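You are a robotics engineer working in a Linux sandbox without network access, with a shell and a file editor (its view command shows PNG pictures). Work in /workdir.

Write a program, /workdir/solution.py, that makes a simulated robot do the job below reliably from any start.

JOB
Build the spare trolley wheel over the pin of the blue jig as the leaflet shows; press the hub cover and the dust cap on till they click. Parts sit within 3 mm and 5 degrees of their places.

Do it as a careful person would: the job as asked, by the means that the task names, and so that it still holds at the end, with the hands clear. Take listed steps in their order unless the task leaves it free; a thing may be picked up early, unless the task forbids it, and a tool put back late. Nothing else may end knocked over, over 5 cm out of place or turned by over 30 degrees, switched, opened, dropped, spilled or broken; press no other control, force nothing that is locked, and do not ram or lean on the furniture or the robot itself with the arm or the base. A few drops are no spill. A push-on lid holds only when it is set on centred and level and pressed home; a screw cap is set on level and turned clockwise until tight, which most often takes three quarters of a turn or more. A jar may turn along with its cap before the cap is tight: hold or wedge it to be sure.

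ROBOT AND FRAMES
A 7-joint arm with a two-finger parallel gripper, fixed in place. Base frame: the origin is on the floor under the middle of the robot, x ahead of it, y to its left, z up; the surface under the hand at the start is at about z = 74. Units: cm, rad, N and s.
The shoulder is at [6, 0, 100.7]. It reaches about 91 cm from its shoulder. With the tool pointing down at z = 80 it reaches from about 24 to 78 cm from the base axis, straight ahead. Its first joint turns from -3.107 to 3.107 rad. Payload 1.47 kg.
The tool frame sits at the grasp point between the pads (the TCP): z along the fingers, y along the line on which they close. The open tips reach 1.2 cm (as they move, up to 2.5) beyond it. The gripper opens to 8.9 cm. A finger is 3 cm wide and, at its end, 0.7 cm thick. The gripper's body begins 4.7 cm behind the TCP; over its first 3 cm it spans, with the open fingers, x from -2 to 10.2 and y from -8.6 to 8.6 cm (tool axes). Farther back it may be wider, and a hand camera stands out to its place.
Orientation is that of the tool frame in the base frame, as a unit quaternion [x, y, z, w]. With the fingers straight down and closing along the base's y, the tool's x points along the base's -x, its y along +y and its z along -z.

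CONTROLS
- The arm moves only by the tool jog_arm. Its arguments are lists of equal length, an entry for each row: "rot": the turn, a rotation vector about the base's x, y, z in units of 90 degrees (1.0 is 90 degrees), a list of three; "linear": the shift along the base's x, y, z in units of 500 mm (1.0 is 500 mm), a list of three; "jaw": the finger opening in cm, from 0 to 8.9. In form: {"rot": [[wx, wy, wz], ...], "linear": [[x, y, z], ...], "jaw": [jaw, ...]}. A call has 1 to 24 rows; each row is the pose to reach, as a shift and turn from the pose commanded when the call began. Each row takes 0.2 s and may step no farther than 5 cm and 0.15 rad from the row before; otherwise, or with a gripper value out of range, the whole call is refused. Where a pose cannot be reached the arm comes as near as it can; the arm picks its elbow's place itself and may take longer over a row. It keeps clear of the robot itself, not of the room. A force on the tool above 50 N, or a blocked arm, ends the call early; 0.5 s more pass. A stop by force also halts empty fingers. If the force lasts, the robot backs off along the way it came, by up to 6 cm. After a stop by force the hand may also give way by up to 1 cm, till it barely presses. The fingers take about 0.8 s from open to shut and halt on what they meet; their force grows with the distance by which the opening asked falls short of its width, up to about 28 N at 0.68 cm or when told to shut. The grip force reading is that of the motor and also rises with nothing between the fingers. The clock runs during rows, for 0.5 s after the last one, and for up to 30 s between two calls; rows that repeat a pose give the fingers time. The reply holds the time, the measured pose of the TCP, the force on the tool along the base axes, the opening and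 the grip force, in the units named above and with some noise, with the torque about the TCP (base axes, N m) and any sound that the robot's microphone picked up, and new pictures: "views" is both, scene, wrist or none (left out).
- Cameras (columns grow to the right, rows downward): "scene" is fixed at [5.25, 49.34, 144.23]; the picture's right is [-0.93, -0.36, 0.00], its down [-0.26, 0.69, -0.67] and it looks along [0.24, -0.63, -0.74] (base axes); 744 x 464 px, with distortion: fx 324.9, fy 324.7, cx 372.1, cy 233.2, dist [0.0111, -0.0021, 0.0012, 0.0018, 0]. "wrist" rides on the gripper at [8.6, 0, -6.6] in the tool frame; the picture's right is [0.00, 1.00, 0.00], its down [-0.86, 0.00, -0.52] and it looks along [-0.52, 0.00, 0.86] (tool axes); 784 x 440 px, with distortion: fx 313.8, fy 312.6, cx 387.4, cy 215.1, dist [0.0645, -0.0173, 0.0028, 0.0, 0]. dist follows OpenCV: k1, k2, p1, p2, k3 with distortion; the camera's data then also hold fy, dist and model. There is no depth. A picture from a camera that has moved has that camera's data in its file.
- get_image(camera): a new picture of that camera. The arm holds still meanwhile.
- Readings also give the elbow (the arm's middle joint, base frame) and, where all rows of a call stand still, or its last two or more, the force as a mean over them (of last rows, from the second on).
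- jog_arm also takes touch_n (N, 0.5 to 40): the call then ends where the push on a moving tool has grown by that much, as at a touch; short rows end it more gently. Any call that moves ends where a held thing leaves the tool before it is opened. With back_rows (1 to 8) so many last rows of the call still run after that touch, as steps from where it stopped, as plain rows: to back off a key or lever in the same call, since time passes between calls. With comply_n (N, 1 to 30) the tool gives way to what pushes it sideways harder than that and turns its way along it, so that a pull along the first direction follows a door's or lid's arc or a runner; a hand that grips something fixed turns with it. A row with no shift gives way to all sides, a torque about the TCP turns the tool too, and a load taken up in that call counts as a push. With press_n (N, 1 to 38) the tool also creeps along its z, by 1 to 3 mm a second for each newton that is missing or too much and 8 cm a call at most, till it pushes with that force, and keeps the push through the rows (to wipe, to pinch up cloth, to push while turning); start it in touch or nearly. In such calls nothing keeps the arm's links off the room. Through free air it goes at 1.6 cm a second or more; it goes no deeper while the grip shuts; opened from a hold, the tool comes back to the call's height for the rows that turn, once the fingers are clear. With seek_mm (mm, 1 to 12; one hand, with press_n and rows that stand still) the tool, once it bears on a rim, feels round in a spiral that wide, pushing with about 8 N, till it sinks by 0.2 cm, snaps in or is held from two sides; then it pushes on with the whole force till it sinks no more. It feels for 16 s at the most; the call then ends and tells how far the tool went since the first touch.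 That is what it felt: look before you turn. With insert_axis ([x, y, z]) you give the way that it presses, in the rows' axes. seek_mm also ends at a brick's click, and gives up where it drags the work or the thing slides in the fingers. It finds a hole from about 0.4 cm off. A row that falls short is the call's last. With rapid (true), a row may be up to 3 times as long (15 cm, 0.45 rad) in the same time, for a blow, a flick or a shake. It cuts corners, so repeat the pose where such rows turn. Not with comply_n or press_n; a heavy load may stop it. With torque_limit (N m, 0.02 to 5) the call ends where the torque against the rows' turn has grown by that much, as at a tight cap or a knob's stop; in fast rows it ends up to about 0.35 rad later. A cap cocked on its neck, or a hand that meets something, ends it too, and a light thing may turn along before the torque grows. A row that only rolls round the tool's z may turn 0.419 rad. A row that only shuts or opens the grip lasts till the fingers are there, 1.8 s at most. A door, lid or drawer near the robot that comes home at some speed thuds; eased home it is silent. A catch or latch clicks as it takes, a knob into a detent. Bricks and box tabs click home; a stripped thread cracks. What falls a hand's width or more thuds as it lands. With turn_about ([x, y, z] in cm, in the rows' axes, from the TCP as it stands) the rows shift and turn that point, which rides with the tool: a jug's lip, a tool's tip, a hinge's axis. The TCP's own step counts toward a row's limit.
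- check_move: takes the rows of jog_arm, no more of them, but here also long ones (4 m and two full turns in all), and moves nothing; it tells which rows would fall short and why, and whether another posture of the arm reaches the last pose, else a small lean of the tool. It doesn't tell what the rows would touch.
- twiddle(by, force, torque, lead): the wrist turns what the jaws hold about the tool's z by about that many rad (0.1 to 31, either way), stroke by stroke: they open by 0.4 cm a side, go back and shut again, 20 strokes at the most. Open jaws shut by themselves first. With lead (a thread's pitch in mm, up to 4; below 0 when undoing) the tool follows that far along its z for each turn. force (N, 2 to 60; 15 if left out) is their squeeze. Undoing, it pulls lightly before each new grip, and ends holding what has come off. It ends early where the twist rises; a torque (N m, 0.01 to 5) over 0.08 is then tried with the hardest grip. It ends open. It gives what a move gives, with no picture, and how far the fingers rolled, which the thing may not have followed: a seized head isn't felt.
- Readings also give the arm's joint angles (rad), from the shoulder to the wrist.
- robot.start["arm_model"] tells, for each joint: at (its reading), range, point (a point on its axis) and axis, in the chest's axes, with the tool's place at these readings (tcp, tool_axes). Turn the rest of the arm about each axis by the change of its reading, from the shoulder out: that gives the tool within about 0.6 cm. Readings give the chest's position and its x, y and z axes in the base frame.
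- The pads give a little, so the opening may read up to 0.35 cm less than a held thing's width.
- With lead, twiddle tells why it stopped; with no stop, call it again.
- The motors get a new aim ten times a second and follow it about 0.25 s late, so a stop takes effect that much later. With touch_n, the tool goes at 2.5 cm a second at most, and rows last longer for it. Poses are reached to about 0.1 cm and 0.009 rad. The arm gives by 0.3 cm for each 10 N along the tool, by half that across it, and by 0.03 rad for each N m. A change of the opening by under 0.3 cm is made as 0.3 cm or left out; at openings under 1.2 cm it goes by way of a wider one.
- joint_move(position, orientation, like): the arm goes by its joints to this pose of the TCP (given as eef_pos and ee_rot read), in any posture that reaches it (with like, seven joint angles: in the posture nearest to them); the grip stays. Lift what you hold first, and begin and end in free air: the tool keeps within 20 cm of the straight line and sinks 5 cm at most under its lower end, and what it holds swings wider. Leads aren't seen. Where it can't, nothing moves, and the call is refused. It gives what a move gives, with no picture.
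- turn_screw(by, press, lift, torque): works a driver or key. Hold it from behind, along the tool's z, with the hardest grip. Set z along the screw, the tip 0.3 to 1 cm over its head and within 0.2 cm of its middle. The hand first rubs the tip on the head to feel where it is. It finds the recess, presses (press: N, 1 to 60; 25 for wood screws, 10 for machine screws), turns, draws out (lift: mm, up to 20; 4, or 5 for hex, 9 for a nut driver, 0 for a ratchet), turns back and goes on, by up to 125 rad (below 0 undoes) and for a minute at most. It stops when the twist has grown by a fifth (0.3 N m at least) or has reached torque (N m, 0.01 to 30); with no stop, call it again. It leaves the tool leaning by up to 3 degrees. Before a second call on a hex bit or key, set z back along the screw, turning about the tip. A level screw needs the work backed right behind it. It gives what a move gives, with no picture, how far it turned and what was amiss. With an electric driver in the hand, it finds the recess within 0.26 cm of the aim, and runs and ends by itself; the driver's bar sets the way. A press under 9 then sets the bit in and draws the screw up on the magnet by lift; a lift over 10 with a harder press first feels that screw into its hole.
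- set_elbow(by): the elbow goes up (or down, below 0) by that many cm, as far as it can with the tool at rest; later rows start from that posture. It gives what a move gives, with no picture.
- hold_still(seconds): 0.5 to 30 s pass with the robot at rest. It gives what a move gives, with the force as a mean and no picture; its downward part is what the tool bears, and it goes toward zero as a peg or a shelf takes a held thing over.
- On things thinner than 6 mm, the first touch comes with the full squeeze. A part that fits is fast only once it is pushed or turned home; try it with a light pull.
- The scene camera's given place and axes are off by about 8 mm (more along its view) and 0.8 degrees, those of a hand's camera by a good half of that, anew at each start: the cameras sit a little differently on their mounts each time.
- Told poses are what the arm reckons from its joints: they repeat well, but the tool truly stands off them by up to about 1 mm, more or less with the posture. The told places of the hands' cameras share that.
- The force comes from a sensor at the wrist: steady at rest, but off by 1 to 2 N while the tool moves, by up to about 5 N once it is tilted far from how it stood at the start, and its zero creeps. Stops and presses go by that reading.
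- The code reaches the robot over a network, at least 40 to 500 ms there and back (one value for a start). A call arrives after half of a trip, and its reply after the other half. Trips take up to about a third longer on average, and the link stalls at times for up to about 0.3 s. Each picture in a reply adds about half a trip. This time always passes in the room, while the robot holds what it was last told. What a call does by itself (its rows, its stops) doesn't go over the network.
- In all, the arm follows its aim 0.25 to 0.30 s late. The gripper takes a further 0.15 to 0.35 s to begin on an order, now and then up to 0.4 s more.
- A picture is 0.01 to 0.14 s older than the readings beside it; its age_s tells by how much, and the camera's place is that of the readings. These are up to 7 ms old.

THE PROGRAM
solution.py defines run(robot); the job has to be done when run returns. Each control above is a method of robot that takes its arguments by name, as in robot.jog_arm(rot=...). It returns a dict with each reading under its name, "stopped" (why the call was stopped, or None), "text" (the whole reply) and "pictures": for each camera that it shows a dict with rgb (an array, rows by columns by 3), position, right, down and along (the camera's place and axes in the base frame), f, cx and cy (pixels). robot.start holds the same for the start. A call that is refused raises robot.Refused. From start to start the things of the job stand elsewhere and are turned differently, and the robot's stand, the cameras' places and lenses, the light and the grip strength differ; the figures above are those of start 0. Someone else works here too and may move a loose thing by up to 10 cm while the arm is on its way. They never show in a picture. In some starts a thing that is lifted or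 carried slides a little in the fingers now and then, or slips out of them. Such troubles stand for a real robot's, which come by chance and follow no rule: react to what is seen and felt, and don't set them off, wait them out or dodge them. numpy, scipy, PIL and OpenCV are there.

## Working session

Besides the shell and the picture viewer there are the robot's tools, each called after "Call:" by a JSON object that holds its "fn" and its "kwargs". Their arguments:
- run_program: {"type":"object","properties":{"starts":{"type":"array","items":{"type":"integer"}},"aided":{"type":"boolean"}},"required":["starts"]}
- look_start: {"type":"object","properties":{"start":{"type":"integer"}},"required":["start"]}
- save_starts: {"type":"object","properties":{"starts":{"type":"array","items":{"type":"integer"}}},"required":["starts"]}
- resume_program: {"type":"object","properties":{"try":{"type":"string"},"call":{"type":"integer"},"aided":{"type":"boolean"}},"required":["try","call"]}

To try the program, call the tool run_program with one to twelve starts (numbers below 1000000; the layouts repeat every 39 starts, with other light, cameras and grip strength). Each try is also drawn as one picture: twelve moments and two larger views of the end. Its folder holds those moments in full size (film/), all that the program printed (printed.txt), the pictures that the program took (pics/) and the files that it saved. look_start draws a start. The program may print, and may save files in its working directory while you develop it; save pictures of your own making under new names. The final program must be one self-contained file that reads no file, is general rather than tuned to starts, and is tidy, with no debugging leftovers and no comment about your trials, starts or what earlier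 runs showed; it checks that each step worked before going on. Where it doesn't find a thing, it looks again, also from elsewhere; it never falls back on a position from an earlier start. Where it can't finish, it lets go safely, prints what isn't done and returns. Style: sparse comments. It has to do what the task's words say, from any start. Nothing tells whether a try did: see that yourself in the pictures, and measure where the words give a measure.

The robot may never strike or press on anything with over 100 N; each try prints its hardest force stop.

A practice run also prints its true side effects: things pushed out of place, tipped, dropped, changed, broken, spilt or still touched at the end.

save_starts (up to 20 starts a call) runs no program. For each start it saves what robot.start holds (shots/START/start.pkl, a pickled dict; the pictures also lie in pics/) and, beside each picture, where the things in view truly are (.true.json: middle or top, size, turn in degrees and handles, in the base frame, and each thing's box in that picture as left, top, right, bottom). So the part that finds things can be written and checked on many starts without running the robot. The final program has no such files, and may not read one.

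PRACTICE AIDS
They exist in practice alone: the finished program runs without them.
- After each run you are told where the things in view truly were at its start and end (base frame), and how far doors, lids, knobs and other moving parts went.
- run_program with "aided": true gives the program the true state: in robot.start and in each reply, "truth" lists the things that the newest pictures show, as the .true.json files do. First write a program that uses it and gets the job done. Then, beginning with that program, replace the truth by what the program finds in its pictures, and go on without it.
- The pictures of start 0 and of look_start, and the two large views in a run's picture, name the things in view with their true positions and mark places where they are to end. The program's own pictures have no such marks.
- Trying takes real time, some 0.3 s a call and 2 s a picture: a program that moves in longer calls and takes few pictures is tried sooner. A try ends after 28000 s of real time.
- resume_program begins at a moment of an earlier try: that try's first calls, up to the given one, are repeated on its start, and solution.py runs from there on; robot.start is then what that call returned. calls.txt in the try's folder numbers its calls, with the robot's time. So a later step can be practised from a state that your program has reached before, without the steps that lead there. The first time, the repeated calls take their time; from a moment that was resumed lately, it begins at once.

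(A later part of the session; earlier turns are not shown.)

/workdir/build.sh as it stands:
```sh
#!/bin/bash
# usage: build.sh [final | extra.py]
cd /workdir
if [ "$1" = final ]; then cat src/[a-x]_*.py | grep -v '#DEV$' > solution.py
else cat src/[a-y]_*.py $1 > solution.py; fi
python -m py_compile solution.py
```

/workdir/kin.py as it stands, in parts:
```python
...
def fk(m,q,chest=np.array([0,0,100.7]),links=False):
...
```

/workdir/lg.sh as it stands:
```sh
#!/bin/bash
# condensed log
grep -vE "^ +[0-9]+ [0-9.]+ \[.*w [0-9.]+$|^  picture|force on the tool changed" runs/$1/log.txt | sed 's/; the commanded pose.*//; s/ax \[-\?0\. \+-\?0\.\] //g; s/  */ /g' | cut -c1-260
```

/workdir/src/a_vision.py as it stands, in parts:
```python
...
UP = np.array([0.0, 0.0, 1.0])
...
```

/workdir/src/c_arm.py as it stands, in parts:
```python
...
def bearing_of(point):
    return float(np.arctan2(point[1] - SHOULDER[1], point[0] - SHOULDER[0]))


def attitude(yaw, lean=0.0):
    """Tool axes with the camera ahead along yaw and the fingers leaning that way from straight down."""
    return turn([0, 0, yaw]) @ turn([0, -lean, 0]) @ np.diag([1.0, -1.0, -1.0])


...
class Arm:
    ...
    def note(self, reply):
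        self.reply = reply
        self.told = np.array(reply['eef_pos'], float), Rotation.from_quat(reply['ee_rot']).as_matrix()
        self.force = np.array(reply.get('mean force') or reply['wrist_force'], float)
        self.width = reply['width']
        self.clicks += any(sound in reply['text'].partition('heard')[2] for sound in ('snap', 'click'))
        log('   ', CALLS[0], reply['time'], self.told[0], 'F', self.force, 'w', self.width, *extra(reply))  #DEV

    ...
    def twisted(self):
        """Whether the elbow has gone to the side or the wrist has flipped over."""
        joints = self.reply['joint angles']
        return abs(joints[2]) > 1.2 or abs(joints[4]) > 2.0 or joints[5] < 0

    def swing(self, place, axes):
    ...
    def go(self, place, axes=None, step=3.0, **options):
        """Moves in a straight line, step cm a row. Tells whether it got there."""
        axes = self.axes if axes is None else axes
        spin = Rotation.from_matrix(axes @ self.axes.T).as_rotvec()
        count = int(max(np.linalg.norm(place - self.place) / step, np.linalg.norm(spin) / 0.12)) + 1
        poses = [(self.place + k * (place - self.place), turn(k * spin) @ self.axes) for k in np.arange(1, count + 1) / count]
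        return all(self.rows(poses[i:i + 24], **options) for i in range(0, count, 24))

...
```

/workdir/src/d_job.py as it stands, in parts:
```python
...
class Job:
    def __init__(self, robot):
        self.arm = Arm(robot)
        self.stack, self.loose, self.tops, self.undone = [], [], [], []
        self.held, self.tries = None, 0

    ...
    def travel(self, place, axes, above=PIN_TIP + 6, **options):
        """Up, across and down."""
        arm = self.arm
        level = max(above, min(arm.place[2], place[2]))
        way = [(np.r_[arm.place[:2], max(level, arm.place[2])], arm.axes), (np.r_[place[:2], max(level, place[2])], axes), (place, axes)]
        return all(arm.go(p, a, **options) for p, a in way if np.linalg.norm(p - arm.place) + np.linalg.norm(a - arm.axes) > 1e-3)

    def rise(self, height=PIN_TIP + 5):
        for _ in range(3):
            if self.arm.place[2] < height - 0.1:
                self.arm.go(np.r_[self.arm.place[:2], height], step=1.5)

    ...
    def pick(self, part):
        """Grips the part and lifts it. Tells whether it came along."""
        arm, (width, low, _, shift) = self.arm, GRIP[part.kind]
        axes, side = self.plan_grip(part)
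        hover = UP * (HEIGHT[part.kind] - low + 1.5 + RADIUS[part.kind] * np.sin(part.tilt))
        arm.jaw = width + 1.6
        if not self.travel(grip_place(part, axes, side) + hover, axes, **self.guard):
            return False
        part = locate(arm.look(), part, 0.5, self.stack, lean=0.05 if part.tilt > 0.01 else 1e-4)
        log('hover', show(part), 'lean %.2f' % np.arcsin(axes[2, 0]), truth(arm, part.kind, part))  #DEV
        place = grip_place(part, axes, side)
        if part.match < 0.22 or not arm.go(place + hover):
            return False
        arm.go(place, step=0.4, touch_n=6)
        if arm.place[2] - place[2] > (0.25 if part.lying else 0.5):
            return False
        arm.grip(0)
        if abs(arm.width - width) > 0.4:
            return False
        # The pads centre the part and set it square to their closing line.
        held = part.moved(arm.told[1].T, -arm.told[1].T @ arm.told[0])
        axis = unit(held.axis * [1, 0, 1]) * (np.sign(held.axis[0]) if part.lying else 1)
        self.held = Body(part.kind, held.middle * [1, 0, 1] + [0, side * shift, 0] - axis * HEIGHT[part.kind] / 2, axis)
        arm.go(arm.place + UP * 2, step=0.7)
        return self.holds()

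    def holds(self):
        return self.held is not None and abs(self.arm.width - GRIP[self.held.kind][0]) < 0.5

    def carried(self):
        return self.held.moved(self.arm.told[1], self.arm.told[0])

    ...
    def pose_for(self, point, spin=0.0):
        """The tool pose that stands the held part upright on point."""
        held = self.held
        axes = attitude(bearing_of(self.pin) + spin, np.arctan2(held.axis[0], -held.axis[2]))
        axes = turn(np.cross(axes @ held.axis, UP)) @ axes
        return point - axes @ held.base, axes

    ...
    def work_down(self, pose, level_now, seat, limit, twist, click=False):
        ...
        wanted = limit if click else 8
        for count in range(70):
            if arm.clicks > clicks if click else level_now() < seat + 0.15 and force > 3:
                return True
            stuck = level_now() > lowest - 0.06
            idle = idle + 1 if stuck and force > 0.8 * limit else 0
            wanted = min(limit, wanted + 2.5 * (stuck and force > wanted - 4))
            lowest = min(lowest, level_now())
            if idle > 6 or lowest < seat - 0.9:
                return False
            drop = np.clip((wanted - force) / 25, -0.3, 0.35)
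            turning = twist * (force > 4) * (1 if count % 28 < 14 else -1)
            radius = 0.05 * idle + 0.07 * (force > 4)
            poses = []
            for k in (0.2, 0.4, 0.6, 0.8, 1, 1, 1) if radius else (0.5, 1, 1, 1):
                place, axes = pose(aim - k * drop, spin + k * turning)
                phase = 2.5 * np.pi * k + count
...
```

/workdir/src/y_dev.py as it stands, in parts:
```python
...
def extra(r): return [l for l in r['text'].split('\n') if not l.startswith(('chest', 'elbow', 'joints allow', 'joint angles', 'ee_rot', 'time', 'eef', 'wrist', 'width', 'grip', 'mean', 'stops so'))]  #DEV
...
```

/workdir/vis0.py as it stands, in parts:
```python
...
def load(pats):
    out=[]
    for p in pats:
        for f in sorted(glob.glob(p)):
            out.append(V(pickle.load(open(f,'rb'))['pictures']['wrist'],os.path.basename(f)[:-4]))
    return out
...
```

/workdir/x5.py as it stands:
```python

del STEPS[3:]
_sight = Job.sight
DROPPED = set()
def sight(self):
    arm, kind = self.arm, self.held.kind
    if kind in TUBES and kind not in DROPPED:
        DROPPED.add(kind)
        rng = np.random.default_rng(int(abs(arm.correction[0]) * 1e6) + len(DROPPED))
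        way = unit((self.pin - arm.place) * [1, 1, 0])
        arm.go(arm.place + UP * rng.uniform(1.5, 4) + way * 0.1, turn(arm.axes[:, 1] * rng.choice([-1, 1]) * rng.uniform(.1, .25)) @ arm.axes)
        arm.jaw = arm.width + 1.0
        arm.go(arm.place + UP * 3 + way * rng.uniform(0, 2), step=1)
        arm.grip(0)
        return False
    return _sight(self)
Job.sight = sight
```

```bash
cd /workdir && cat src/a_vision.py src/b_find.py
```

```text
"""Builds the spare trolley wheel over the pin of the blue jig. Units: cm, rad, N."""
from functools import cached_property

import cv2
import numpy as np
from scipy.optimize import least_squares
from scipy.signal import fftconvolve
from scipy.spatial.transform import Rotation

UP = np.array([0.0, 0.0, 1.0])

# Half sections (radius, height) of the round things; a trailing 0 marks a corner that shows no clear edge.
SECTION = {
    'jig': [(0, 0, 0), (3.59, 0), (3.59, 1.12), (3.5, 1.2, 0), (0.4, 1.2), (0.4, 6.25, 0), (0.175, 7.0), (0, 7.0, 0)],
    'sleeve': [(0.43, 0, 0), (0.6, 0), (0.6, 5.03), (0.56, 5.08, 0), (0.43, 5.06)],
    'bearing': [(0.63, 0.08, 0), (1.6, 0.05), (1.6, 0.92, 0), (1.53, 1), (1.3, 0.99), (0.9, 0.99), (0.71, 1), (0.63, 0.9, 0)],
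    'spacer': [(0.64, 0, 0), (0.9, 0.02), (0.9, 2.52), (0.85, 2.57, 0), (0.64, 2.53)],
    'dish': [(1.64, 0, 0), (2.2, 0, 0), (2.2, 0.42, 0), (4.95, 0.42), (4.95, 0.7), (4.5, 0.7), (4.5, 1.82), (4.31, 2),
             (4.09, 2), (4.09, 0.71), (2, 0.7), (2, 2.86), (1.85, 3.01), (0.97, 3.01), (0.97, 1.1), (1.64, 1, 0)],
    'tyre': [(4.68, 0, 0), (5.6, 0, 0), (6.06, 0.31), (6.26, 1.23), (6.05, 2.15), (5.6, 2.46), (4.7, 2.46),
             (4.555, 2.3), (4.555, 0.12)],
    'cover': [(4.1, 0, 0), (4.45, 0, 0), (4.45, 1.2, 0), (4.93, 1.2), (4.94, 1.47), (4.85, 1.58, 0), (2.2, 1.58),
              (2.2, 2.51), (2.09, 2.6), (1.76, 2.6), (1.64, 2.49), (1.64, 1.58), (0.97, 1.57), (0.97, 1.2), (4.1, 1.2, 0)],
    'cap': [(2.25, 0, 0), (2.53, 0.03), (2.535, 1.19), (2.43, 1.31, 0), (0.66, 1.32), (0.66, 1.1), (2.25, 1.1, 0)],
}
CELL = 0.02


def unit(v):
    return v / (np.linalg.norm(v, axis=-1, keepdims=True) + 1e-12)


def turn(vector):
    return Rotation.from_rotvec(vector).as_matrix()


def cross_axes(axis):
    a = unit(np.cross([0, 1, 0] if abs(axis[1]) < 0.8 else [1, 0, 0], axis))
    return a, np.cross(axis, a)


def angle_between(a, b):
    return float(np.arccos(np.clip(np.dot(a, b), -1, 1)))


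def flat_distance(a, b):
    return float(np.linalg.norm((a - b)[:2]))


def tip_reach(opening):
    """How far the finger tips stand beyond the TCP; they move on an arc."""
    return np.sqrt(5.5 ** 2 - (opening / 2 - 0.9) ** 2) - 3.0


def solid_mask(section):
    mask = np.zeros((450, 350), np.uint8)
    corners = np.array([(p[0], p[1] + 0.5) for p in section]) / CELL
    cv2.fillPoly(mask, [np.round(corners * 16).astype(np.int32)], 1, shift=4)
    return cv2.erode(mask, np.ones((3, 3))) > 0


SOLID = {kind: solid_mask(section) for kind, section in SECTION.items()}
RADIUS = {kind: max(p[0] for p in section) for kind, section in SECTION.items()}
HEIGHT = {kind: max(p[1] for p in section) for kind, section in SECTION.items()}


class Body:
    """A round thing: the middle of its underside and its axis, with how well a picture bore it out."""

    def __init__(self, kind, base, axis=UP, match=0.0):
        self.kind, self.base, self.axis, self.match = kind, np.array(base, float), unit(np.array(axis, float)), match

    @property
    def middle(self):
        return self.base + self.axis * HEIGHT[self.kind] / 2

    @property
    def tilt(self):
        return angle_between(self.axis, UP)

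    @property
    def lying(self):
        return self.tilt > 1.1

    def moved(self, rotation, shift):
        return Body(self.kind, rotation @ self.base + shift, rotation @ self.axis, self.match)

    def turned(self, spin, pivot):
        return self.moved(turn(spin), pivot - turn(spin) @ pivot)

    def hides(self, points, eye):
        way = unit(eye - points)
        reach = np.hypot(RADIUS[self.kind], HEIGHT[self.kind] / 2)
        nearest = ((self.middle - points) * way).sum(1)
        close = np.linalg.norm(points + way * nearest[:, None] - self.middle, axis=1) < reach
        steps = np.maximum(nearest[close] - reach, 0.04)[:, None] + np.arange(0, 2 * reach, 0.07)
        q = (points[close] - self.base)[:, None] + way[close, None] * steps[..., None]
        z = q @ self.axis
        r = np.sqrt(np.maximum((q * q).sum(-1) - z * z, 0))
        rows = np.clip(np.round((z + 0.5) / CELL), 0, 449).astype(int)
        columns = np.minimum(np.round(r / CELL), 349).astype(int)
        hidden = np.zeros(len(points), bool)
        hidden[close] = SOLID[self.kind][rows, columns].any(1)
        return hidden

    def outline(self, eye):
        """Points and tangents of the rims and of the side outlines as seen from eye."""
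        a, b = cross_axes(self.axis)
        section = SECTION[self.kind]
        points, tangents = [], []
        for corner in section:
            if len(corner) == 2:
                t = np.linspace(0, 2 * np.pi, int(16 + 14 * corner[0]), endpoint=False)[:, None]
                points.append(self.base + self.axis * corner[1] + corner[0] * (np.cos(t) * a + np.sin(t) * b))
                tangents.append(np.cos(t) * b - np.sin(t) * a)
        sideways = eye - self.base - self.axis * ((eye - self.base) @ self.axis)
        for low, high in zip(section, section[1:]):
            if high[1] - low[1] > 0.8 and abs(high[0] - low[0]) < 0.02 and np.linalg.norm(sideways) > 1.5 * low[0] + 1:
                c = low[0] / np.linalg.norm(sideways)
                z = np.arange(low[1] + 0.2, high[1] - 0.1, 0.2)[:, None]
                for side in (-1, 1):
                    out = c * unit(sideways) + side * np.sqrt(1 - c * c) * np.cross(self.axis, unit(sideways))
                    points.append(self.base + self.axis * z + low[0] * out)
                    tangents.append(np.tile(self.axis, (len(z), 1)))
        return np.vstack(points), np.vstack(tangents)


class View:
    """A picture of the hand camera, with the camera's corrected pose and the tool's pose."""

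    def __init__(self, picture, mount, correction, opening):
        self.lens = {key: picture[key] for key in ('f', 'fy', 'cx', 'cy', 'dist')}
        u, _, vt = np.linalg.svd(np.array([picture['right'], picture['down'], picture['along']]).T)
        self.told_axes, self.told_eye = u @ vt, np.array(picture['position'], float)
        self.tool_axes = self.told_axes @ mount[0].T
        self.tool = self.told_eye - self.tool_axes @ mount[1]
        self.opening = opening
        self.rgb = cv2.GaussianBlur(picture['rgb'].astype(np.float32), (0, 0), 0.6)
        self.tone = np.sqrt(self.rgb + 4) * 16
        self.grey = np.zeros(3, np.float32)
        colours = self.colour(self.rgb[::6, ::6]).reshape(-1, 3)
        self.grey = np.median(colours[(abs(colours[:, :2]) < 0.17).all(1) & (colours[:, 2] > np.log(55))], 0)
        self.correct(correction)

    def colour(self, rgb):
        red, green, blue = np.moveaxis(np.log(rgb + 5), -1, 0)
        return np.stack([red - green, blue - green, green], -1) - self.grey

    def correct(self, correction):
        self.eye = self.told_eye + self.told_axes @ correction[:3]
        self.axes = self.told_axes @ turn(correction[3:6])

    def project(self, points):
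        q = (points - self.eye) @ self.axes
        depth = np.maximum(q[..., 2], 1e-3)
        x, y = q[..., 0] / depth, q[..., 1] / depth
        r2 = np.minimum(x * x + y * y, 3)
        k1, k2, p1, p2, k3 = self.lens['dist']
        gain = 1 + r2 * (k1 + r2 * (k2 + r2 * k3))
        u = x * gain + 2 * p1 * x * y + p2 * (r2 + 2 * x * x)
        v = y * gain + 2 * p2 * x * y + p1 * (r2 + 2 * y * y)
        return np.stack([self.lens['f'] * u + self.lens['cx'], self.lens['fy'] * v + self.lens['cy']], -1)

    @staticmethod
    def sample(image, pixels):
        flat = np.clip(pixels.reshape(-1, 2), -9, 9999).astype(np.float32)
        grid = np.resize(flat, (-(-len(flat) // 1000), 1000, 2))
        values = cv2.remap(image, grid, None, cv2.INTER_LINEAR, borderMode=cv2.BORDER_REPLICATE)
        return values.reshape((-1,) + image.shape[2:])[:len(flat)].reshape(pixels.shape[:-1] + image.shape[2:])

    def shows(self, points, margin=0.06):
        """Which points lie in the picture and not behind a finger."""
        pixels = self.project(points)
        seen = (pixels > 4).all(-1) & (pixels < np.array(self.rgb.shape[1::-1]) - 5).all(-1)
        eye = (self.eye - self.tool) @ self.tool_axes
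        ray = (points - self.eye) @ self.tool_axes + 1e-9
        half, tip = self.opening / 2, tip_reach(self.opening)
        for side in (-1, 1):
            for depth, thick, start in ((1.55, 0.7, 0), (1.55, 1.25, 1.9), (1.7, 2.9, 4.3), (1.7, 4.5, 5.6)):
                low = np.array([-depth, min(side * half, side * (half + thick)), -9]) - margin
                high = np.array([depth, max(side * half, side * (half + thick)), tip - start]) + margin
                a, b = (low - eye) / ray, (high - eye) / ray
                enter, leave = np.minimum(a, b).max(-1), np.maximum(a, b).min(-1)
                seen &= ~((enter < leave) & (enter < 1) & (leave > 0))
        return seen

    def outline(self, body, others=()):
        points, tangents = body.outline(self.eye)
        keep = self.shows(points)
        for solid in (body, *others):
            keep[keep] = ~solid.hides(points[keep], self.eye)
        points, tangents = points[keep], tangents[keep]
        along = unit(self.project(points + 0.01 * tangents) - self.project(points))
        return points, np.stack([along[:, 1], -along[:, 0]], -1)

    def edges(self, pixels, normals, span):
        """Offset along each normal to the likeliest edge within span pixels, and its contrast."""
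        steps = np.arange(-np.ceil(span) - 1, np.ceil(span) + 1.01, 0.25)
        line = pixels[:, None] + normals[:, None] * steps[:, None]
        along = np.stack([-normals[:, 1], normals[:, 0]], -1)[:, None]
        tone = sum(self.sample(self.tone, line + k * along) for k in (-1.2, 0, 1.2)) / 3
        slope, steps = np.linalg.norm(tone[:, 4:] - tone[:, :-4], axis=-1), steps[3:-3]
        inner = slope[:, 1:-1]
        peaks = inner * (inner > slope[:, :-2]) * (inner >= slope[:, 2:])
        k = (peaks * np.exp(-0.5 * (steps / span) ** 2)).argmax(1)
        n = np.arange(len(k))
        before, top, after = slope[n, k], slope[n, k + 1], slope[n, k + 2]
        return steps[k] + 0.25 * np.clip(0.5 * (before - after) / (before - 2 * top + after - 1e-9), -0.5, 0.5), peaks[n, k]

    @cached_property
    def slopes(self):
        tone = cv2.GaussianBlur(self.tone, (0, 0), 1.0)
        return cv2.Sobel(tone, -1, 1, 0) / 8, cv2.Sobel(tone, -1, 0, 1) / 8


def edge_weight(contrast):
    return np.clip((contrast - 2) / 10, 0, 1)


def refine(views, guess, spread, lean=1e-4, others=(), spans=(3, 2, 1.3, 1, 1)):
    """Fits a body's outline to the edges. spread (matrix or per axis) and lean say how far it may be from guess."""
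    spread = np.diag(spread) if np.ndim(spread) == 1 else spread
    spin = np.reshape(lean, (-1, 1)) * np.array(cross_axes(guess.axis))
    body, state = guess, np.zeros(5)
    for span in spans:
        rows, misses, weights = [], [], []
        for view in views:
            points, normals = view.outline(body, others)
            if len(points) < 8:
                continue
            pixels = view.project(points)
            offset, contrast = view.edges(pixels, normals, span)
            # The last move swells the outline: blur makes small things look larger or smaller, not nearer.
            swell = 0.015 * unit(np.cross(body.axis, np.cross(points - body.base, body.axis)))
            moves = [*spread, *(np.cross(w, points - body.middle) for w in spin), swell]
            rows.append(np.stack([((view.project(points + 1e-3 * m) - pixels) * normals).sum(1) * 1e3 for m in moves], 1))
            misses.append(offset)
            weights.append(edge_weight(contrast))
        if not rows:
            return Body(guess.kind, guess.base, guess.axis)
        rows, misses, weights = np.vstack(rows), np.concatenate(misses), np.concatenate(weights)
        step = np.zeros(6)
        for scale in (0.6, 0.4, 0.3, 0.3):
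            w = 2 * weights / (1 + ((misses - rows @ step) / (scale * span)) ** 2) ** 2
            step = np.linalg.solve(rows.T @ (rows * w[:, None]) + np.eye(6), rows.T @ (w * misses) - np.r_[state, 0])
        state = state + step[:5]
        axis = turn(state[3:] @ spin) @ guess.axis
        match = float(np.mean(weights * np.exp(-0.5 * ((misses - rows @ step) / 0.45) ** 2)))
        body = Body(guess.kind, guess.middle + state[:3] @ spread - axis * HEIGHT[guess.kind] / 2, axis, match)
    return body


def search(view, guess, shifts, others=(), count=3):
    """The few shifts of guess that lay its outline best on the picture's edges."""
    points, normals = view.outline(guess, others)
    if len(points) < 8:
        return [Body(guess.kind, guess.base, guess.axis)]
    thin = slice(None, None, max(1, len(points) // 110))
    points, normals = points[thin], normals[thin]
    pixels = view.project(points[None] + shifts[:, None])
    du, dv = (view.sample(slope, pixels) for slope in view.slopes)
    across = np.linalg.norm(du * normals[:, :1] + dv * normals[:, 1:], axis=-1)
    along = np.linalg.norm(dv * normals[:, :1] - du * normals[:, 1:], axis=-1)
    score = np.sqrt(np.clip(across - along, 0, 15)).mean(1)
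    found = []
    for _ in range(count):
        best = shifts[score.argmax()]
        found.append(Body(guess.kind, guess.base + best, guess.axis, score.max()))
        score[np.linalg.norm(shifts - best, axis=1) < 0.25] = -1
    return found


def shift_grid(first, second, step):
    counts = [2 * int(np.linalg.norm(v) / step) + 1 for v in (first, second)]
    i, j = np.meshgrid(*[np.linspace(-1, 1, n) * (n > 1) for n in counts])
    return i.reshape(-1, 1) * first + j.reshape(-1, 1) * second


def best_of(bodies):
    return max(bodies, key=lambda body: body.match)


def locate(view, guess, within, others=(), rise=0.05, lean=1e-4):
    """Finds a body that is at about the height of guess and within that many cm of it."""
    step = max(np.linalg.norm(guess.base - view.eye) / view.lens['f'] * 1.3, within / 25)
    starts = search(view, guess, shift_grid(np.array([within, 0, 0]), np.array([0, within, 0]), step), others)
    lean = (0.15, 1e-4) if guess.lying else lean
    return best_of(refine([view], start, (0.3, 0.3, rise), lean, others, (2, 1.3, 1, 1)) for start in starts)


def locate_askew(view, guess, others):
    """Finds a body that has come to rest with one side on something else."""
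    radius, starts = RADIUS[guess.kind], []
    shifts = shift_grid(np.array([0.8, 0, 0]), np.array([0, 0.8, 0]), 0.08)
    for angle in np.arange(12) * np.pi / 6:
        way = np.array([np.cos(angle), np.sin(angle), 0])
        for lift in (0.5, 1.0, 1.6):
            tipped = guess.turned(np.cross(way, UP) * lift / 2 / radius, guess.base - radius * way)
            starts += search(view, tipped, shifts, others, 1)
    starts.sort(key=lambda body: -body.match)
    return best_of(refine([view], start, (0.3, 0.3, 0.15), 0.05, others) for start in starts[:4])


def locate_held(view, guess):
    """Finds a gripped body, which may have slid between the pads and tipped about their closing line."""
    across = view.tool_axes[:, 1]
    ahead = np.cross(UP, across)
    spread = np.array([0.05 * ahead, 0.05 * across, 0.15 * UP])
    fit = lambda start: refine([view], start, spread, 0.04, (), (2, 1.3, 1, 1))
    tipped = [guess.turned(across * angle, view.tool + 2 * view.tool_axes[:, 2]) for angle in np.arange(-0.6, 0.61, 0.06)]
    best = fit(guess)
    for sideways, margin in ((0.07, 0.05), (0.7, 0.08)):
        shifts = shift_grid(ahead * sideways, UP * 1.0, 0.06) - UP * 0.5
        starts = sorted((search(view, body, shifts, count=1)[0] for body in tipped), key=lambda body: -body.match)
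        slid = fit(best_of(fit(start) for start in starts[:4]))
        if slid.match > best.match + margin:
            best = slid
    return best


TABLE = 74.0
PLATE = TABLE + 1.2
GRID = 0.14
# Mean and spread of log(R/G), log(B/G) and log(G), taken against the table.
COLOURS = {'table': ((0, 0.01, -0.1), (0.07, 0.08, 0.4)), 'blue': ((-0.35, 0.42, -0.5), (0.2, 0.2, 0.5)),
           'wood': ((0.29, -0.32, -0.35), (0.1, 0.15, 0.5)), 'hole': ((0.1, -0.2, -2.0), (0.3, 0.5, 0.7)),
           'white': ((0.03, -0.03, 0.3), (0.07, 0.08, 0.45)), 'grey': ((0, 0.03, -0.65), (0.1, 0.1, 0.45)),
           'steel': ((0.01, 0.02, 0), (0.1, 0.1, 0.5)), 'red': ((0.9, -0.05, -0.8), (0.35, 0.2, 0.6)),
           'yellow': ((0.25, -1, 0.1), (0.15, 0.4, 0.45)), 'brass': ((0.17, -0.8, 0), (0.12, 0.35, 0.7))}
# What shows from above: rims (radius, height) and coloured rings (radius, height, colour).
RIMS = {'jig': [(3.59, 1.12)], 'sleeve': [(0.45, 5.05)], 'bearing': [(1.55, 1), (1.3, 1), (0.9, 1), (0.66, 1)],
        'spacer': [(0.9, 2.55), (0.64, 2.55)], 'dish': [(4.5, 1.9), (4.09, 2), (1.95, 3), (0.97, 3)],
        'tyre': [(6.25, 1.3), (4.56, 2.3)], 'cover': [(4.94, 1.5), (2.2, 2.5), (1.64, 2.5)], 'cap': [(2.53, 1.2), (0.66, 1.3)]}
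RINGS = {'jig': [(1.6, 1.2, 'blue'), (3, 1.2, 'blue')],
         'sleeve': [(1.9, 0, 'wood'), (0.15, 5.05, 'hole'), (4.3, -1.2, 'table')],
         'bearing': [(1.1, 1, 'grey'), (1.45, 1, 'steel'), (0.78, 1, 'steel'), (2.6, 0, 'table')],
         'spacer': [(0.77, 2.57, 'white'), (2.4, 0, 'table')],
         'dish': [(3.2, 1.4, 'red'), (1.45, 3, 'red')],
         'tyre': [(5.3, 2.4, 'grey'), (2.5, 0, 'table')],
         'cover': [(4.2, 1.58, 'grey'), (3, 1.58, 'grey')],
         'cap': [(1.6, 1.3, 'yellow'), (3.8, 0, 'table')]}
TUBES = {'sleeve': 'brass', 'spacer': 'white'}


def ring_kernel(radius, stretch):
    """A ring, drawn out into an oval by plus and minus stretch (x + iy), and its edges' doubled directions."""
    n = int(radius + abs(stretch) + 3)
    z = np.arange(-n, n + 1)[:, None] + 1j * np.arange(-n, n + 1)
    if stretch:
        z = z - stretch * np.clip((z / stretch).real, -1, 1)
    ring = np.exp(-0.5 * ((abs(z) - radius) / 0.8) ** 2)
    return (ring / ring.sum()).astype(np.float32), np.exp(-2j * np.angle(z)).astype(np.complex64)


def likeness(colour, name):
    mean, spread = np.float32(COLOURS[name])
    return np.exp(-0.5 * (((colour - mean) / spread) ** 2).sum(-1))


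class TopView:
    """A view laid flat on the table, in which round things are sought by their rims and colours."""

    def __init__(self, view):
        self.eye = view.eye
        coarse = np.dstack(np.meshgrid(np.arange(10, 105.), np.arange(-85, 85.), [TABLE], indexing='ij'))
        inside = coarse[view.shows(coarse) & (np.linalg.norm(coarse - view.eye, axis=-1) < 1.7 * (view.eye[2] - TABLE))]
        self.corner = inside.min(0)[:2] - 1
        counts = ((inside.max(0)[:2] + 1 - self.corner) / GRID / 4).astype(int) * 4
        points = np.dstack(np.meshgrid(*[c + GRID * np.arange(n) for c, n in zip(self.corner, counts)], [TABLE], indexing='ij'))
        pixels = view.project(points)
        self.points = points[..., :2]
        self.valid = view.shows(points[2::4, 2::4], 0.15).repeat(4, 0).repeat(4, 1).astype(np.float32)
        tone = view.sample(view.tone, pixels)
        slope = ((cv2.Sobel(tone, -1, 0, 1) + 1j * cv2.Sobel(tone, -1, 1, 0)) ** 2).sum(-1) / 64
        self.grain = self.valid * slope / (abs(slope) + 1e-6) * edge_weight(np.sqrt(abs(slope)))
        self.colour = view.colour(view.sample(view.rgb, pixels))

    def ring_mean(self, plane, radius, height, stretch=0):
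        zoom = (self.eye[2] - TABLE) / (self.eye[2] - height)
        ring, phase = ring_kernel(radius * zoom / GRID, stretch * zoom / GRID)
        total = fftconvolve(plane, ring * phase if np.iscomplexobj(plane) else ring, 'same').real
        mean = np.maximum(total, 0) / np.maximum(cv2.filter2D(self.valid, -1, ring), 0.7)
        foot = (self.eye[1::-1] - self.corner[::-1]) / GRID
        return cv2.warpAffine(mean.astype(np.float32), np.c_[zoom * np.eye(2), foot * (1 - zoom)], plane.shape[::-1],
                              flags=cv2.WARP_INVERSE_MAP | cv2.INTER_LINEAR)

    def room(self, part):
        """For each point, the distance to anything but bare table and that part."""
        busy = (abs(self.grain) > 0.35) | (likeness(self.colour, 'table') < 0.03)
        busy = cv2.blur(busy.astype(np.float32), (5, 5)) > 0.4
        rays = part.outline(self.eye)[0] - self.eye
        shadow = (self.eye + rays * (TABLE - self.eye[2]) / rays[:, 2:])[:, :2]
        own = cv2.fillConvexPoly(np.zeros(busy.shape, np.uint8), cv2.convexHull(np.int32((shadow - self.corner)[:, ::-1] / GRID)), 1)
        bare = (~busy | (cv2.dilate(own, np.ones((13, 13))) > 0)) & (self.valid > 0)
        return cv2.distanceTransform(np.pad(np.uint8(bare), 1), cv2.DIST_L2, 5)[1:-1, 1:-1] * GRID

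    def peaks(self, score, count):
        for _ in range(count):
            best = np.unravel_index(score.argmax(), score.shape)
            yield best, float(score[best])
            score = score * (np.linalg.norm(self.points - self.points[best], axis=-1) > 2.6)

    def spots(self, kind):
        """The likeliest places of an upright thing, with their scores as match."""
        level = PLATE if kind == 'sleeve' else TABLE
        rings = [self.ring_mean(self.valid * likeness(self.colour, name), r, level + h) for r, h, name in RINGS[kind]]
        score = np.prod(rings, 0) ** (1 / len(rings)) * np.mean([self.ring_mean(self.grain, r, level + h) for r, h in RIMS[kind]], 0)
        if kind == 'spacer':
            # The inner ring of a bearing looks much the same.
            score *= 1 - self.ring_mean(self.grain, 1.42, level + 2.5) ** 2
            for bearing in self.spots('bearing'):
                score *= (bearing.match < 0.45) | (np.linalg.norm(self.points - bearing.base[:2], axis=-1) > 2.2)
        return [Body(kind, [*self.points[best], level], match=match) for best, match in self.peaks(score, 3)]

    def lying_spots(self, kind):
        """The same for a tube that has fallen on its side."""
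        radius, half = RADIUS[kind], HEIGHT[kind] / 2
        own, table = (self.valid * likeness(self.colour, name) for name in (TUBES[kind], 'table'))
        ways, scores = np.exp(1j * np.pi * np.arange(16) / 16), []
        for way in ways:
            mean = lambda plane, r: self.ring_mean(plane, r, TABLE + radius, way * (half - 0.8 * radius))
            scores.append(mean(self.grain, radius) * np.sqrt(mean(own, 0.4 * radius) * mean(table, radius + 0.6)))
        found = []
        for best, match in self.peaks(np.max(scores, 0), 3):
            way = ways[np.argmax([score[best] for score in scores])]
            axis = np.array([way.real, way.imag, 0])
            found.append(Body(kind, np.r_[self.points[best], TABLE + radius] - half * axis, axis, match - 0.22))
        return found


def calibrate(views, jig):
    """The hand camera's shift and turn on its mount, and the jig, from several views of the jig."""
    marks = []
    for view in views:
        start = locate(view, jig, 2.0, rise=0.5)
        body = refine([view], start, (0.3, 0.3, 0.5), 0.02)
        if body.match > 0.35:
            points, normals = view.outline(body)
            pixels = view.project(points)
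            offset, contrast = view.edges(pixels, normals, 1.3)
            model = (points - body.base) @ turn(np.cross(UP, body.axis))
            marks.append((view, model, pixels + offset[:, None] * normals, normals, edge_weight(contrast)))

    def misses(state):
        found = [state[:3] / 0.5, state[3:6] / 0.01]
        for view, model, pixels, normals, weight in marks:
            view.correct(state[:6])
            found.append(weight * ((view.project(model + [*state[6:], TABLE]) - pixels) * normals).sum(1))
        return np.concatenate(found)

    state = least_squares(misses, [*np.zeros(6), *jig.base[:2]], loss='soft_l1', x_scale='jac').x
    for view in views:
        view.correct(state[:6])
    return state[:6], Body('jig', [*state[6:], TABLE], match=len(marks) / len(views))
```

View /workdir/runs/022_start147/film/09_318s.png

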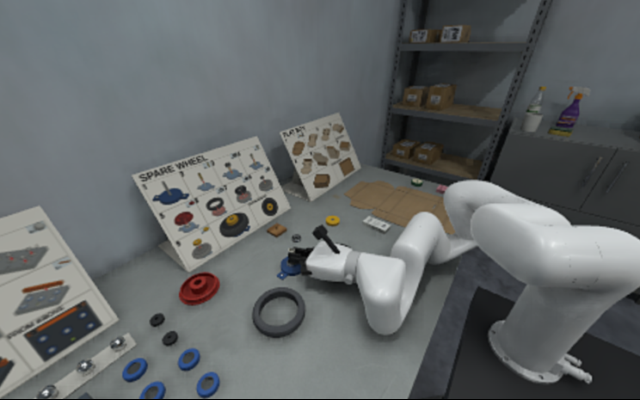

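```bash
cd /workdir && cat > e15.py <<'E'
import pickle,glob,sys,numpy as np
from kin import fk
np.set_printoptions(precision=2,suppress=True,linewidth=200)
m=pickle.load(open('shots/0/start.pkl','rb'))['arm_model']
print(m)
for r in sys.argv[1:]:
    print('==',r)
    for f in sorted(glob.glob(f'runs/{r}/v*.pkl'))[10:]:
        d=pickle.load(open(f,'rb')); s=d['state']
        from scipy.spatial.transform import Rotation as R
        z=R.from_quat(s['ee_rot']).as_matrix()[:,2]
        if z[2]>-0.8:
            P,O,pts=fk(m,np.array(s['joint angles']),links=True)
            print(f[-8:],np.array(s['eef_pos']),'z',z,'q',np.array(s['joint angles']),'elbow',s['elbow'],'pts',np.array(pts)[3:].round(0).tolist())
E
python e15.py 022_start146 022_start147 022_start148
```

```text
{'at': [-1.52804, -0.81751, 0.88663, 2.15025, 0.60127, 1.58074, 2.31797], 'range': [[-3.05433, 3.05433], [-2.02458, 2.05949], [-3.05433, 3.05433], [-0.05236, 3.15905], [-3.05433, 3.05433], [-1.65806, 3.10669], [-3.05433, 3.05433]], 'point': [[6.0, 0.0, 0.0], [6.0, 0.0, 0.0], [5.09, 21.35, 20.04], [9.25, 19.26, 22.46], [35.71, -2.8, 29.24], [35.71, -2.8, 29.24], [40.9, -8.38, 19.55]], 'axis': [[0.0, 0.0, 1.0], [0.9991, 0.0427, 0.0], [-0.0311, 0.7288, 0.684], [0.6088, 0.5566, -0.5653], [0.6804, -0.7328, 0.0113], [0.7328, 0.6804, 0.0004], [0.0012, -0.0008, -1.0]], 'slides': [False, False, False, False, False, False, False], 'tcp': [40.92, -8.39, 4.57], 'tool_axes': [[-1.0, -0.0012, -0.0012], [-0.0012, 1.0, -0.0008], [0.0012, -0.0008, -1.0]]}
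== 022_start146
v015.pkl [52.02 24.17 87.1 ] z [ 0.83  0.44 -0.35] q [ 1.37  0.88 -0.98  2.62 -0.13 -1.29  0.73] elbow [15.1, 23.1, 117.0] pts [[15.0, 23.0, 117.0], [32.0, 8.0, 90.0], [32.0, 8.0, 90.0], [40.0, 18.0, 92.0]]
v030.pkl [51.85 24.1  84.85] z [ 0.8   0.42 -0.43] q [-0.64  1.4   1.32  2.58  0.28 -1.34 -1.36] elbow [32.31, -13.31, 104.51] pts [[32.0, -13.0, 105.0], [28.0, 20.0, 94.0], [28.0, 20.0, 94.0], [40.0, 18.0, 91.0]]
== 022_start147
v029.pkl [56.48 10.23 84.11] z [ 0.97  0.2  -0.15] q [-1.12  2.    1.22  2.58 -0.32 -1.32 -1.81] elbow [21.71, -21.08, 86.7] pts [[22.0, -21.0, 87.0], [31.0, 13.0, 89.0], [31.0, 13.0, 89.0], [42.0, 7.0, 86.0]]
== 022_start148
v022.pkl [51.5   5.46 86.83] z [ 0.96  0.12 -0.24] q [-0.87  1.11  0.97  2.77 -0.08 -1.57 -0.91] elbow [27.01, -18.31, 111.18] pts [[27.0, -18.0, 111.0], [26.0, 8.0, 88.0], [26.0, 8.0, 88.0], [37.0, 4.0, 90.0]]
```

```bash
cd /workdir && ./lg.sh 022_start148 | tail -42 | cut -c1-240; python - <<'E'
import json,numpy as np
for s in range(39):
    T={}
    for c in ('scene','wrist'):
        for t in json.load(open(f'shots/{s}/pics/000_{c}.true.json'))['things']:
            T.setdefault(t['name'],[]).append(t)
    j=[v[0] for k,v in T.items() if 'jig' in k]
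    if s==0: print(list(T))
    if j: 
        c=j[0]['centre']; print(s,c,round(np.arctan2(c[1],c[0]-6),2),j[0].get('yaw'), end=' | ')
E
```

```text
 268 577.1 [ 51.39 -20.72 105.05] F [0.5 0. 0.8] w 8.88 hardest press of base, trunk or arm so far: 64 N
 270 582.6 [ 45.06 31.17 105.05] F [0.4 0.3 0.9] w 8.88 hardest press of base, trunk or arm so far: 64 N
loose cap [47. 5.] 0.93; dish [67. 22.] 0.83; tyre [52. 24.] 0.76; bearing [38. 7.] 0.70; cover [48. -7.] 0.63; spacer [77. 8.] 0.37; spacer [69. 45.] 0.30; spacer [67. 42.] 0.26; spacer [ 42. -26.] 0.25; spacer [ 48. -25.] 0.24;
 272 605.9 [74.4 8.69 88.43] F [0.4 0.4 0.8] w 8.88 hardest press of base, trunk or arm so far: 64 N
close 0.21 spacer [84.34 31.59 74. ] m 0.15
 274 622.3 [68.2 44.94 87.55] F [0.4 0.5 0.9] w 8.88 hardest press of base, trunk or arm so far: 64 N
close 0.26 spacer [68.62 45.63 74. ] ax [ 0. -0.] m 0.22
 276 625.6 [66.69 41.54 87.48] F [0.4 0.7 0.9] w 8.88 hardest press of base, trunk or arm so far: 64 N
close 0.26 spacer [69.29 45.98 74. ] m 0.25
 278 630.4 [ 69.91 -1.65 105.01] F [0.8 0.4 0.7] w 8.88 hardest press of base, trunk or arm so far: 64 N
 280 633.7 [ 67.64 17.15 105.07] F [0.3 0.5 1. ] w 8.88 hardest press of base, trunk or arm so far: 64 N
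loose cap [47. 5.] 0.93; dish [67. 22.] 0.83; tyre [52. 24.] 0.76; bearing [38. 7.] 0.70; cover [48. -7.] 0.63; spacer [77. 8.] 0.46; spacer [69. 46.] 0.35; spacer [71. 41.] 0.32; spacer [80. 30.] 0.24;
 282 646.3 [74.64 8.81 88.41] F [0.6 0.4 0.9] w 8.88 hardest press of base, trunk or arm so far: 64 N
close 0.2 spacer [83.5 4.99 74. ] m 0.19
close 0.21 spacer [76.56 8.09 74.9 ] ax [ 1. 57.3] m 0.54
 284 652.5 [76.47 8.88 87.01] F [0.5 0.4 0.8] w 3.35 hardest press of base, trunk or arm so far: 64 N
 285 655.5 [76.48 8.83 81.43] F [0.3 0.5 0.8] w 3.35 hardest press of base, trunk or arm so far: 64 N
hover spacer [76.59 7.96 74.89] ax [ 1.5 57.3] m 0.56 lean -0.45 ('TRUE', ([76.6, 9.3, 74.9], 90, -1.0))
 287 656.7 [76.53 8.71 81.46] F [0.4 0.5 0.8] w 3.35 hardest press of base, trunk or arm so far: 64 N
 289 659.9 [76.5 8.84 80.36] F [-7.28 1.04 4.01] w 4.4 hardest press of base, trunk or arm so far: 64 N
 290 661.0 [76.65 8.74 80.8 ] F [0.4 0.3 0.6] w 4.51 hardest press of base, trunk or arm so far: 64 N stopped in row 3: the force on the tool passed its limit at 50 N (the readings are from after the stop)
 291 662.7 [76.62 8.77 86.01] F [0.5 0.3 0.9] w 4.51 hardest press of base, trunk or arm so far: 64 N
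STEP spacer 9
 292 663.6 [76.62 8.76 86.93] F [0.5 0.3 0.7] w 4.51 hardest press of base, trunk or arm so far: 64 N
 293 667.3 [ 62.02 -10.08 104.98] F [0.4 0.4 0.8] w 4.51 hardest press of base, trunk or arm so far: 64 N
 295 670.8 [ 57.91 23.36 104.99] F [0.2 0.5 1.1] w 4.51 hardest press of base, trunk or arm so far: 64 N
loose cap [47. 5.] 0.93; dish [67. 22.] 0.83; tyre [52. 24.] 0.76; bearing [38. 7.] 0.70; cover [48. -7.] 0.63; spacer [77. 8.] 0.42; spacer [69. 46.] 0.33; spacer [ 49. -24.] 0.22; spacer [80. 30.] 0.20;
 297 686.2 [74.69 9.5 88.32] F [0.6 0.3 0.8] w 8.83 hardest press of base, trunk or arm so far: 64 N
close 0.21 spacer [78.64 7.3 74. ] ax [ 0. -0.] m 0.37
close 0.2 spacer [83.98 4.18 74. ] m 0.31
close 0.2 spacer [76.68 9.67 74. ] ax [ 0. -0.] m 0.31
close 0.27 spacer [76.65 8.05 74.9 ] ax [ 0.1 57.3] m 0.61
 299 689.9 [76.58 8.76 87.06] F [0.3 0.3 0.2] w 3.43 hardest press of base, trunk or arm so far: 64 N
 300 692.9 [76.6 8.81 81.49] F [0.4 0.4 1. ] w 3.43 hardest press of base, trunk or arm so far: 64 N
hover spacer [76.62 7.94 74.89] ax [ 0.9 57.3] m 0.58 lean -0.45 ('TRUE', ([76.6, 9.3, 74.9], 90, -1.0))
 302 694.2 [76.54 8.59 81.42] F [0.2 0.5 0.6] w 3.43 hardest press of base, trunk or arm so far: 64 N
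 304 697.5 [76.53 8.82 80.39] F [-6.44 0.9 3.56] w 4.48 hardest press of base, trunk or arm so far: 64 N
 305 699.0 [76.62 8.6 85.97] F [0.4 0.4 0.6] w 4.56 hardest press of base, trunk or arm so far: 64 N
 306 700.6 [76.62 8.61 86.02] F [0.21 0.42 0.58] w 5.75 hardest press of base, trunk or arm so far: 64 N
 307 702.8 [76.43 8.57 94.58] F [0.4 0.3 0.9] w 5.75 out of reach, approached as far as the arm can: row 7 (row 7: the arm is stretched; short by 1.5 cm and 0.0 rad) hardest press of base, trunk or arm so far: 64 N
 308 704.0 [76.22 8.55 96.06] F [0.4 0.3 0.7] w 5.81 out of reach, approached as far as the arm can: row 2 (row 2: the arm is stretched; short by 1.6 cm and 0.0 rad) hardest press of base, trunk or arm so far: 64 N
 309 705.0 [76.08 8.54 96.78] F [ 0. -0.3 0.5] w 5.75 out of reach, approached as far as the arm can: row 1 (row 1: the arm is stretched; short by 0.8 cm and 0.0 rad) hardest press of base, trunk or arm so far: 64 N
['axle sleeve', 'ball bearing', 'spacer tube', 'hub dish', 'wheel tyre', 'hub cover', 'dust cap', 'ink carton', 'cable carton', 'flat brown box left side', 'flat brown box left front ear', 'flat brown box left back ear', 'flat brown box', 'flat brown box left lid wing', 'flat brown box front wall']
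```

```bash
cd /workdir && python - <<'E'
import re
p='src/d_job.py'; s=open(p).read()
s=s.replace("""        if arm.place[2] - place[2] > (0.25 if part.lying else 0.5):
            return False
""","""        if arm.place[2] - place[2] > (0.25 if part.lying else 0.5):
            self.rise()
            return False
""")
s=s.replace("""        arm.go(arm.place + UP * 2, step=0.7)
        return self.holds()
""","""        arm.go(arm.place + UP * 2, step=0.7)
        self.spin = 0.0
        if part.lying and self.holds():
            # The hand has to lie nearly flat to stand the tube up; pointing across keeps the forearm off the table.
            self.spin = -np.copysign(1.2, bearing_of(self.pin))
            self.travel(self.pin + UP * 20, attitude(bearing_of(self.pin)))
        return self.holds()
""")
s=s.replace("self.held, self.tries = None, 0","self.held, self.spin, self.tries = None, 0.0, 0")
s=s.replace("axes = attitude(bearing_of(self.pin) + spin, np.arctan2","axes = attitude(bearing_of(self.pin) + self.spin + spin, np.arctan2")
s=s.replace("if idle > 6 or lowest < seat - 0.9:","if idle > 6 or lowest < seat - 0.9 or 'blocked' in str(arm.reply['stopped']):")
open(p,'w').write(s)
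p='src/c_arm.py'; s=open(p).read()
s=s.replace("joints[5] < 0\n","joints[5] < -0.5\n")
s=s.replace("*extra(reply))  #DEV","*extra(reply), *(['Q', np.array(reply['joint angles']), reply['elbow']] if self.told[1][2, 2] > -0.6 else []))  #DEV")
open(p,'w').write(s)
E
grep -h "stopped" -r runs/022_start147/log.txt | sed 's/.*stopped/stopped/' | sort | uniq -c | head; python - <<'E'
import pickle
d=pickle.load(open('/workdir/runs/022_start147/v029.pkl','rb'))['state']; print(d['text']); print(repr(d['stopped']))
E
./build.sh x5.py
```

```text
      1 stopped in row 12: the force on the tool changed by as much as was asked; the commanded pose now lies on the row's line, as far along as the tool got
      1 stopped in row 24: the force on the tool changed by as much as was asked; the commanded pose now lies on the row's line, as far along as the tool got
      4 stopped in row 2: the arm was blocked (forearm on something outside); the commanded pose is now the measured one
      1 stopped in row 2: the arm was blocked; the commanded pose is now the measured one
     10 stopped in row 3: the arm was blocked (forearm on something outside); the commanded pose is now the measured one
     12 stopped in row 4: the arm was blocked (forearm on something outside); the commanded pose is now the measured one
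      1 stopped in row 6: the force on the tool changed by as much as was asked; the commanded pose now lies on the row's line, as far along as the tool got
      2 stopped in row 7: the force on the tool changed by as much as was asked; the commanded pose now lies on the row's line, as far along as the tool got
time: 287.8
eef_pos: [56.48, 10.23, 84.11]
ee_rot: [0.753, 0.076, 0.65, -0.065]
wrist_force: [-1.3, -2.0, 0.2]
wrist_torque: [0.03, 0.05, 0.23]
width: 1.76
grip_force: 27.8
joint angles: [-1.119, 2.005, 1.222, 2.578, -0.316, -1.321, -1.81]
elbow: [21.71, -21.08, 86.7]
joints allow a turn about the tool's z of: [4.887, -4.887]
the forearm leant on something, up to 13 N
chest position: [-0.02, 0.02, 100.7]
chest axes: [[1.0, 0.0, 0.0003], [0.0, 1.0, 0.0], [-0.0003, 0.0, 1.0]]
None
```

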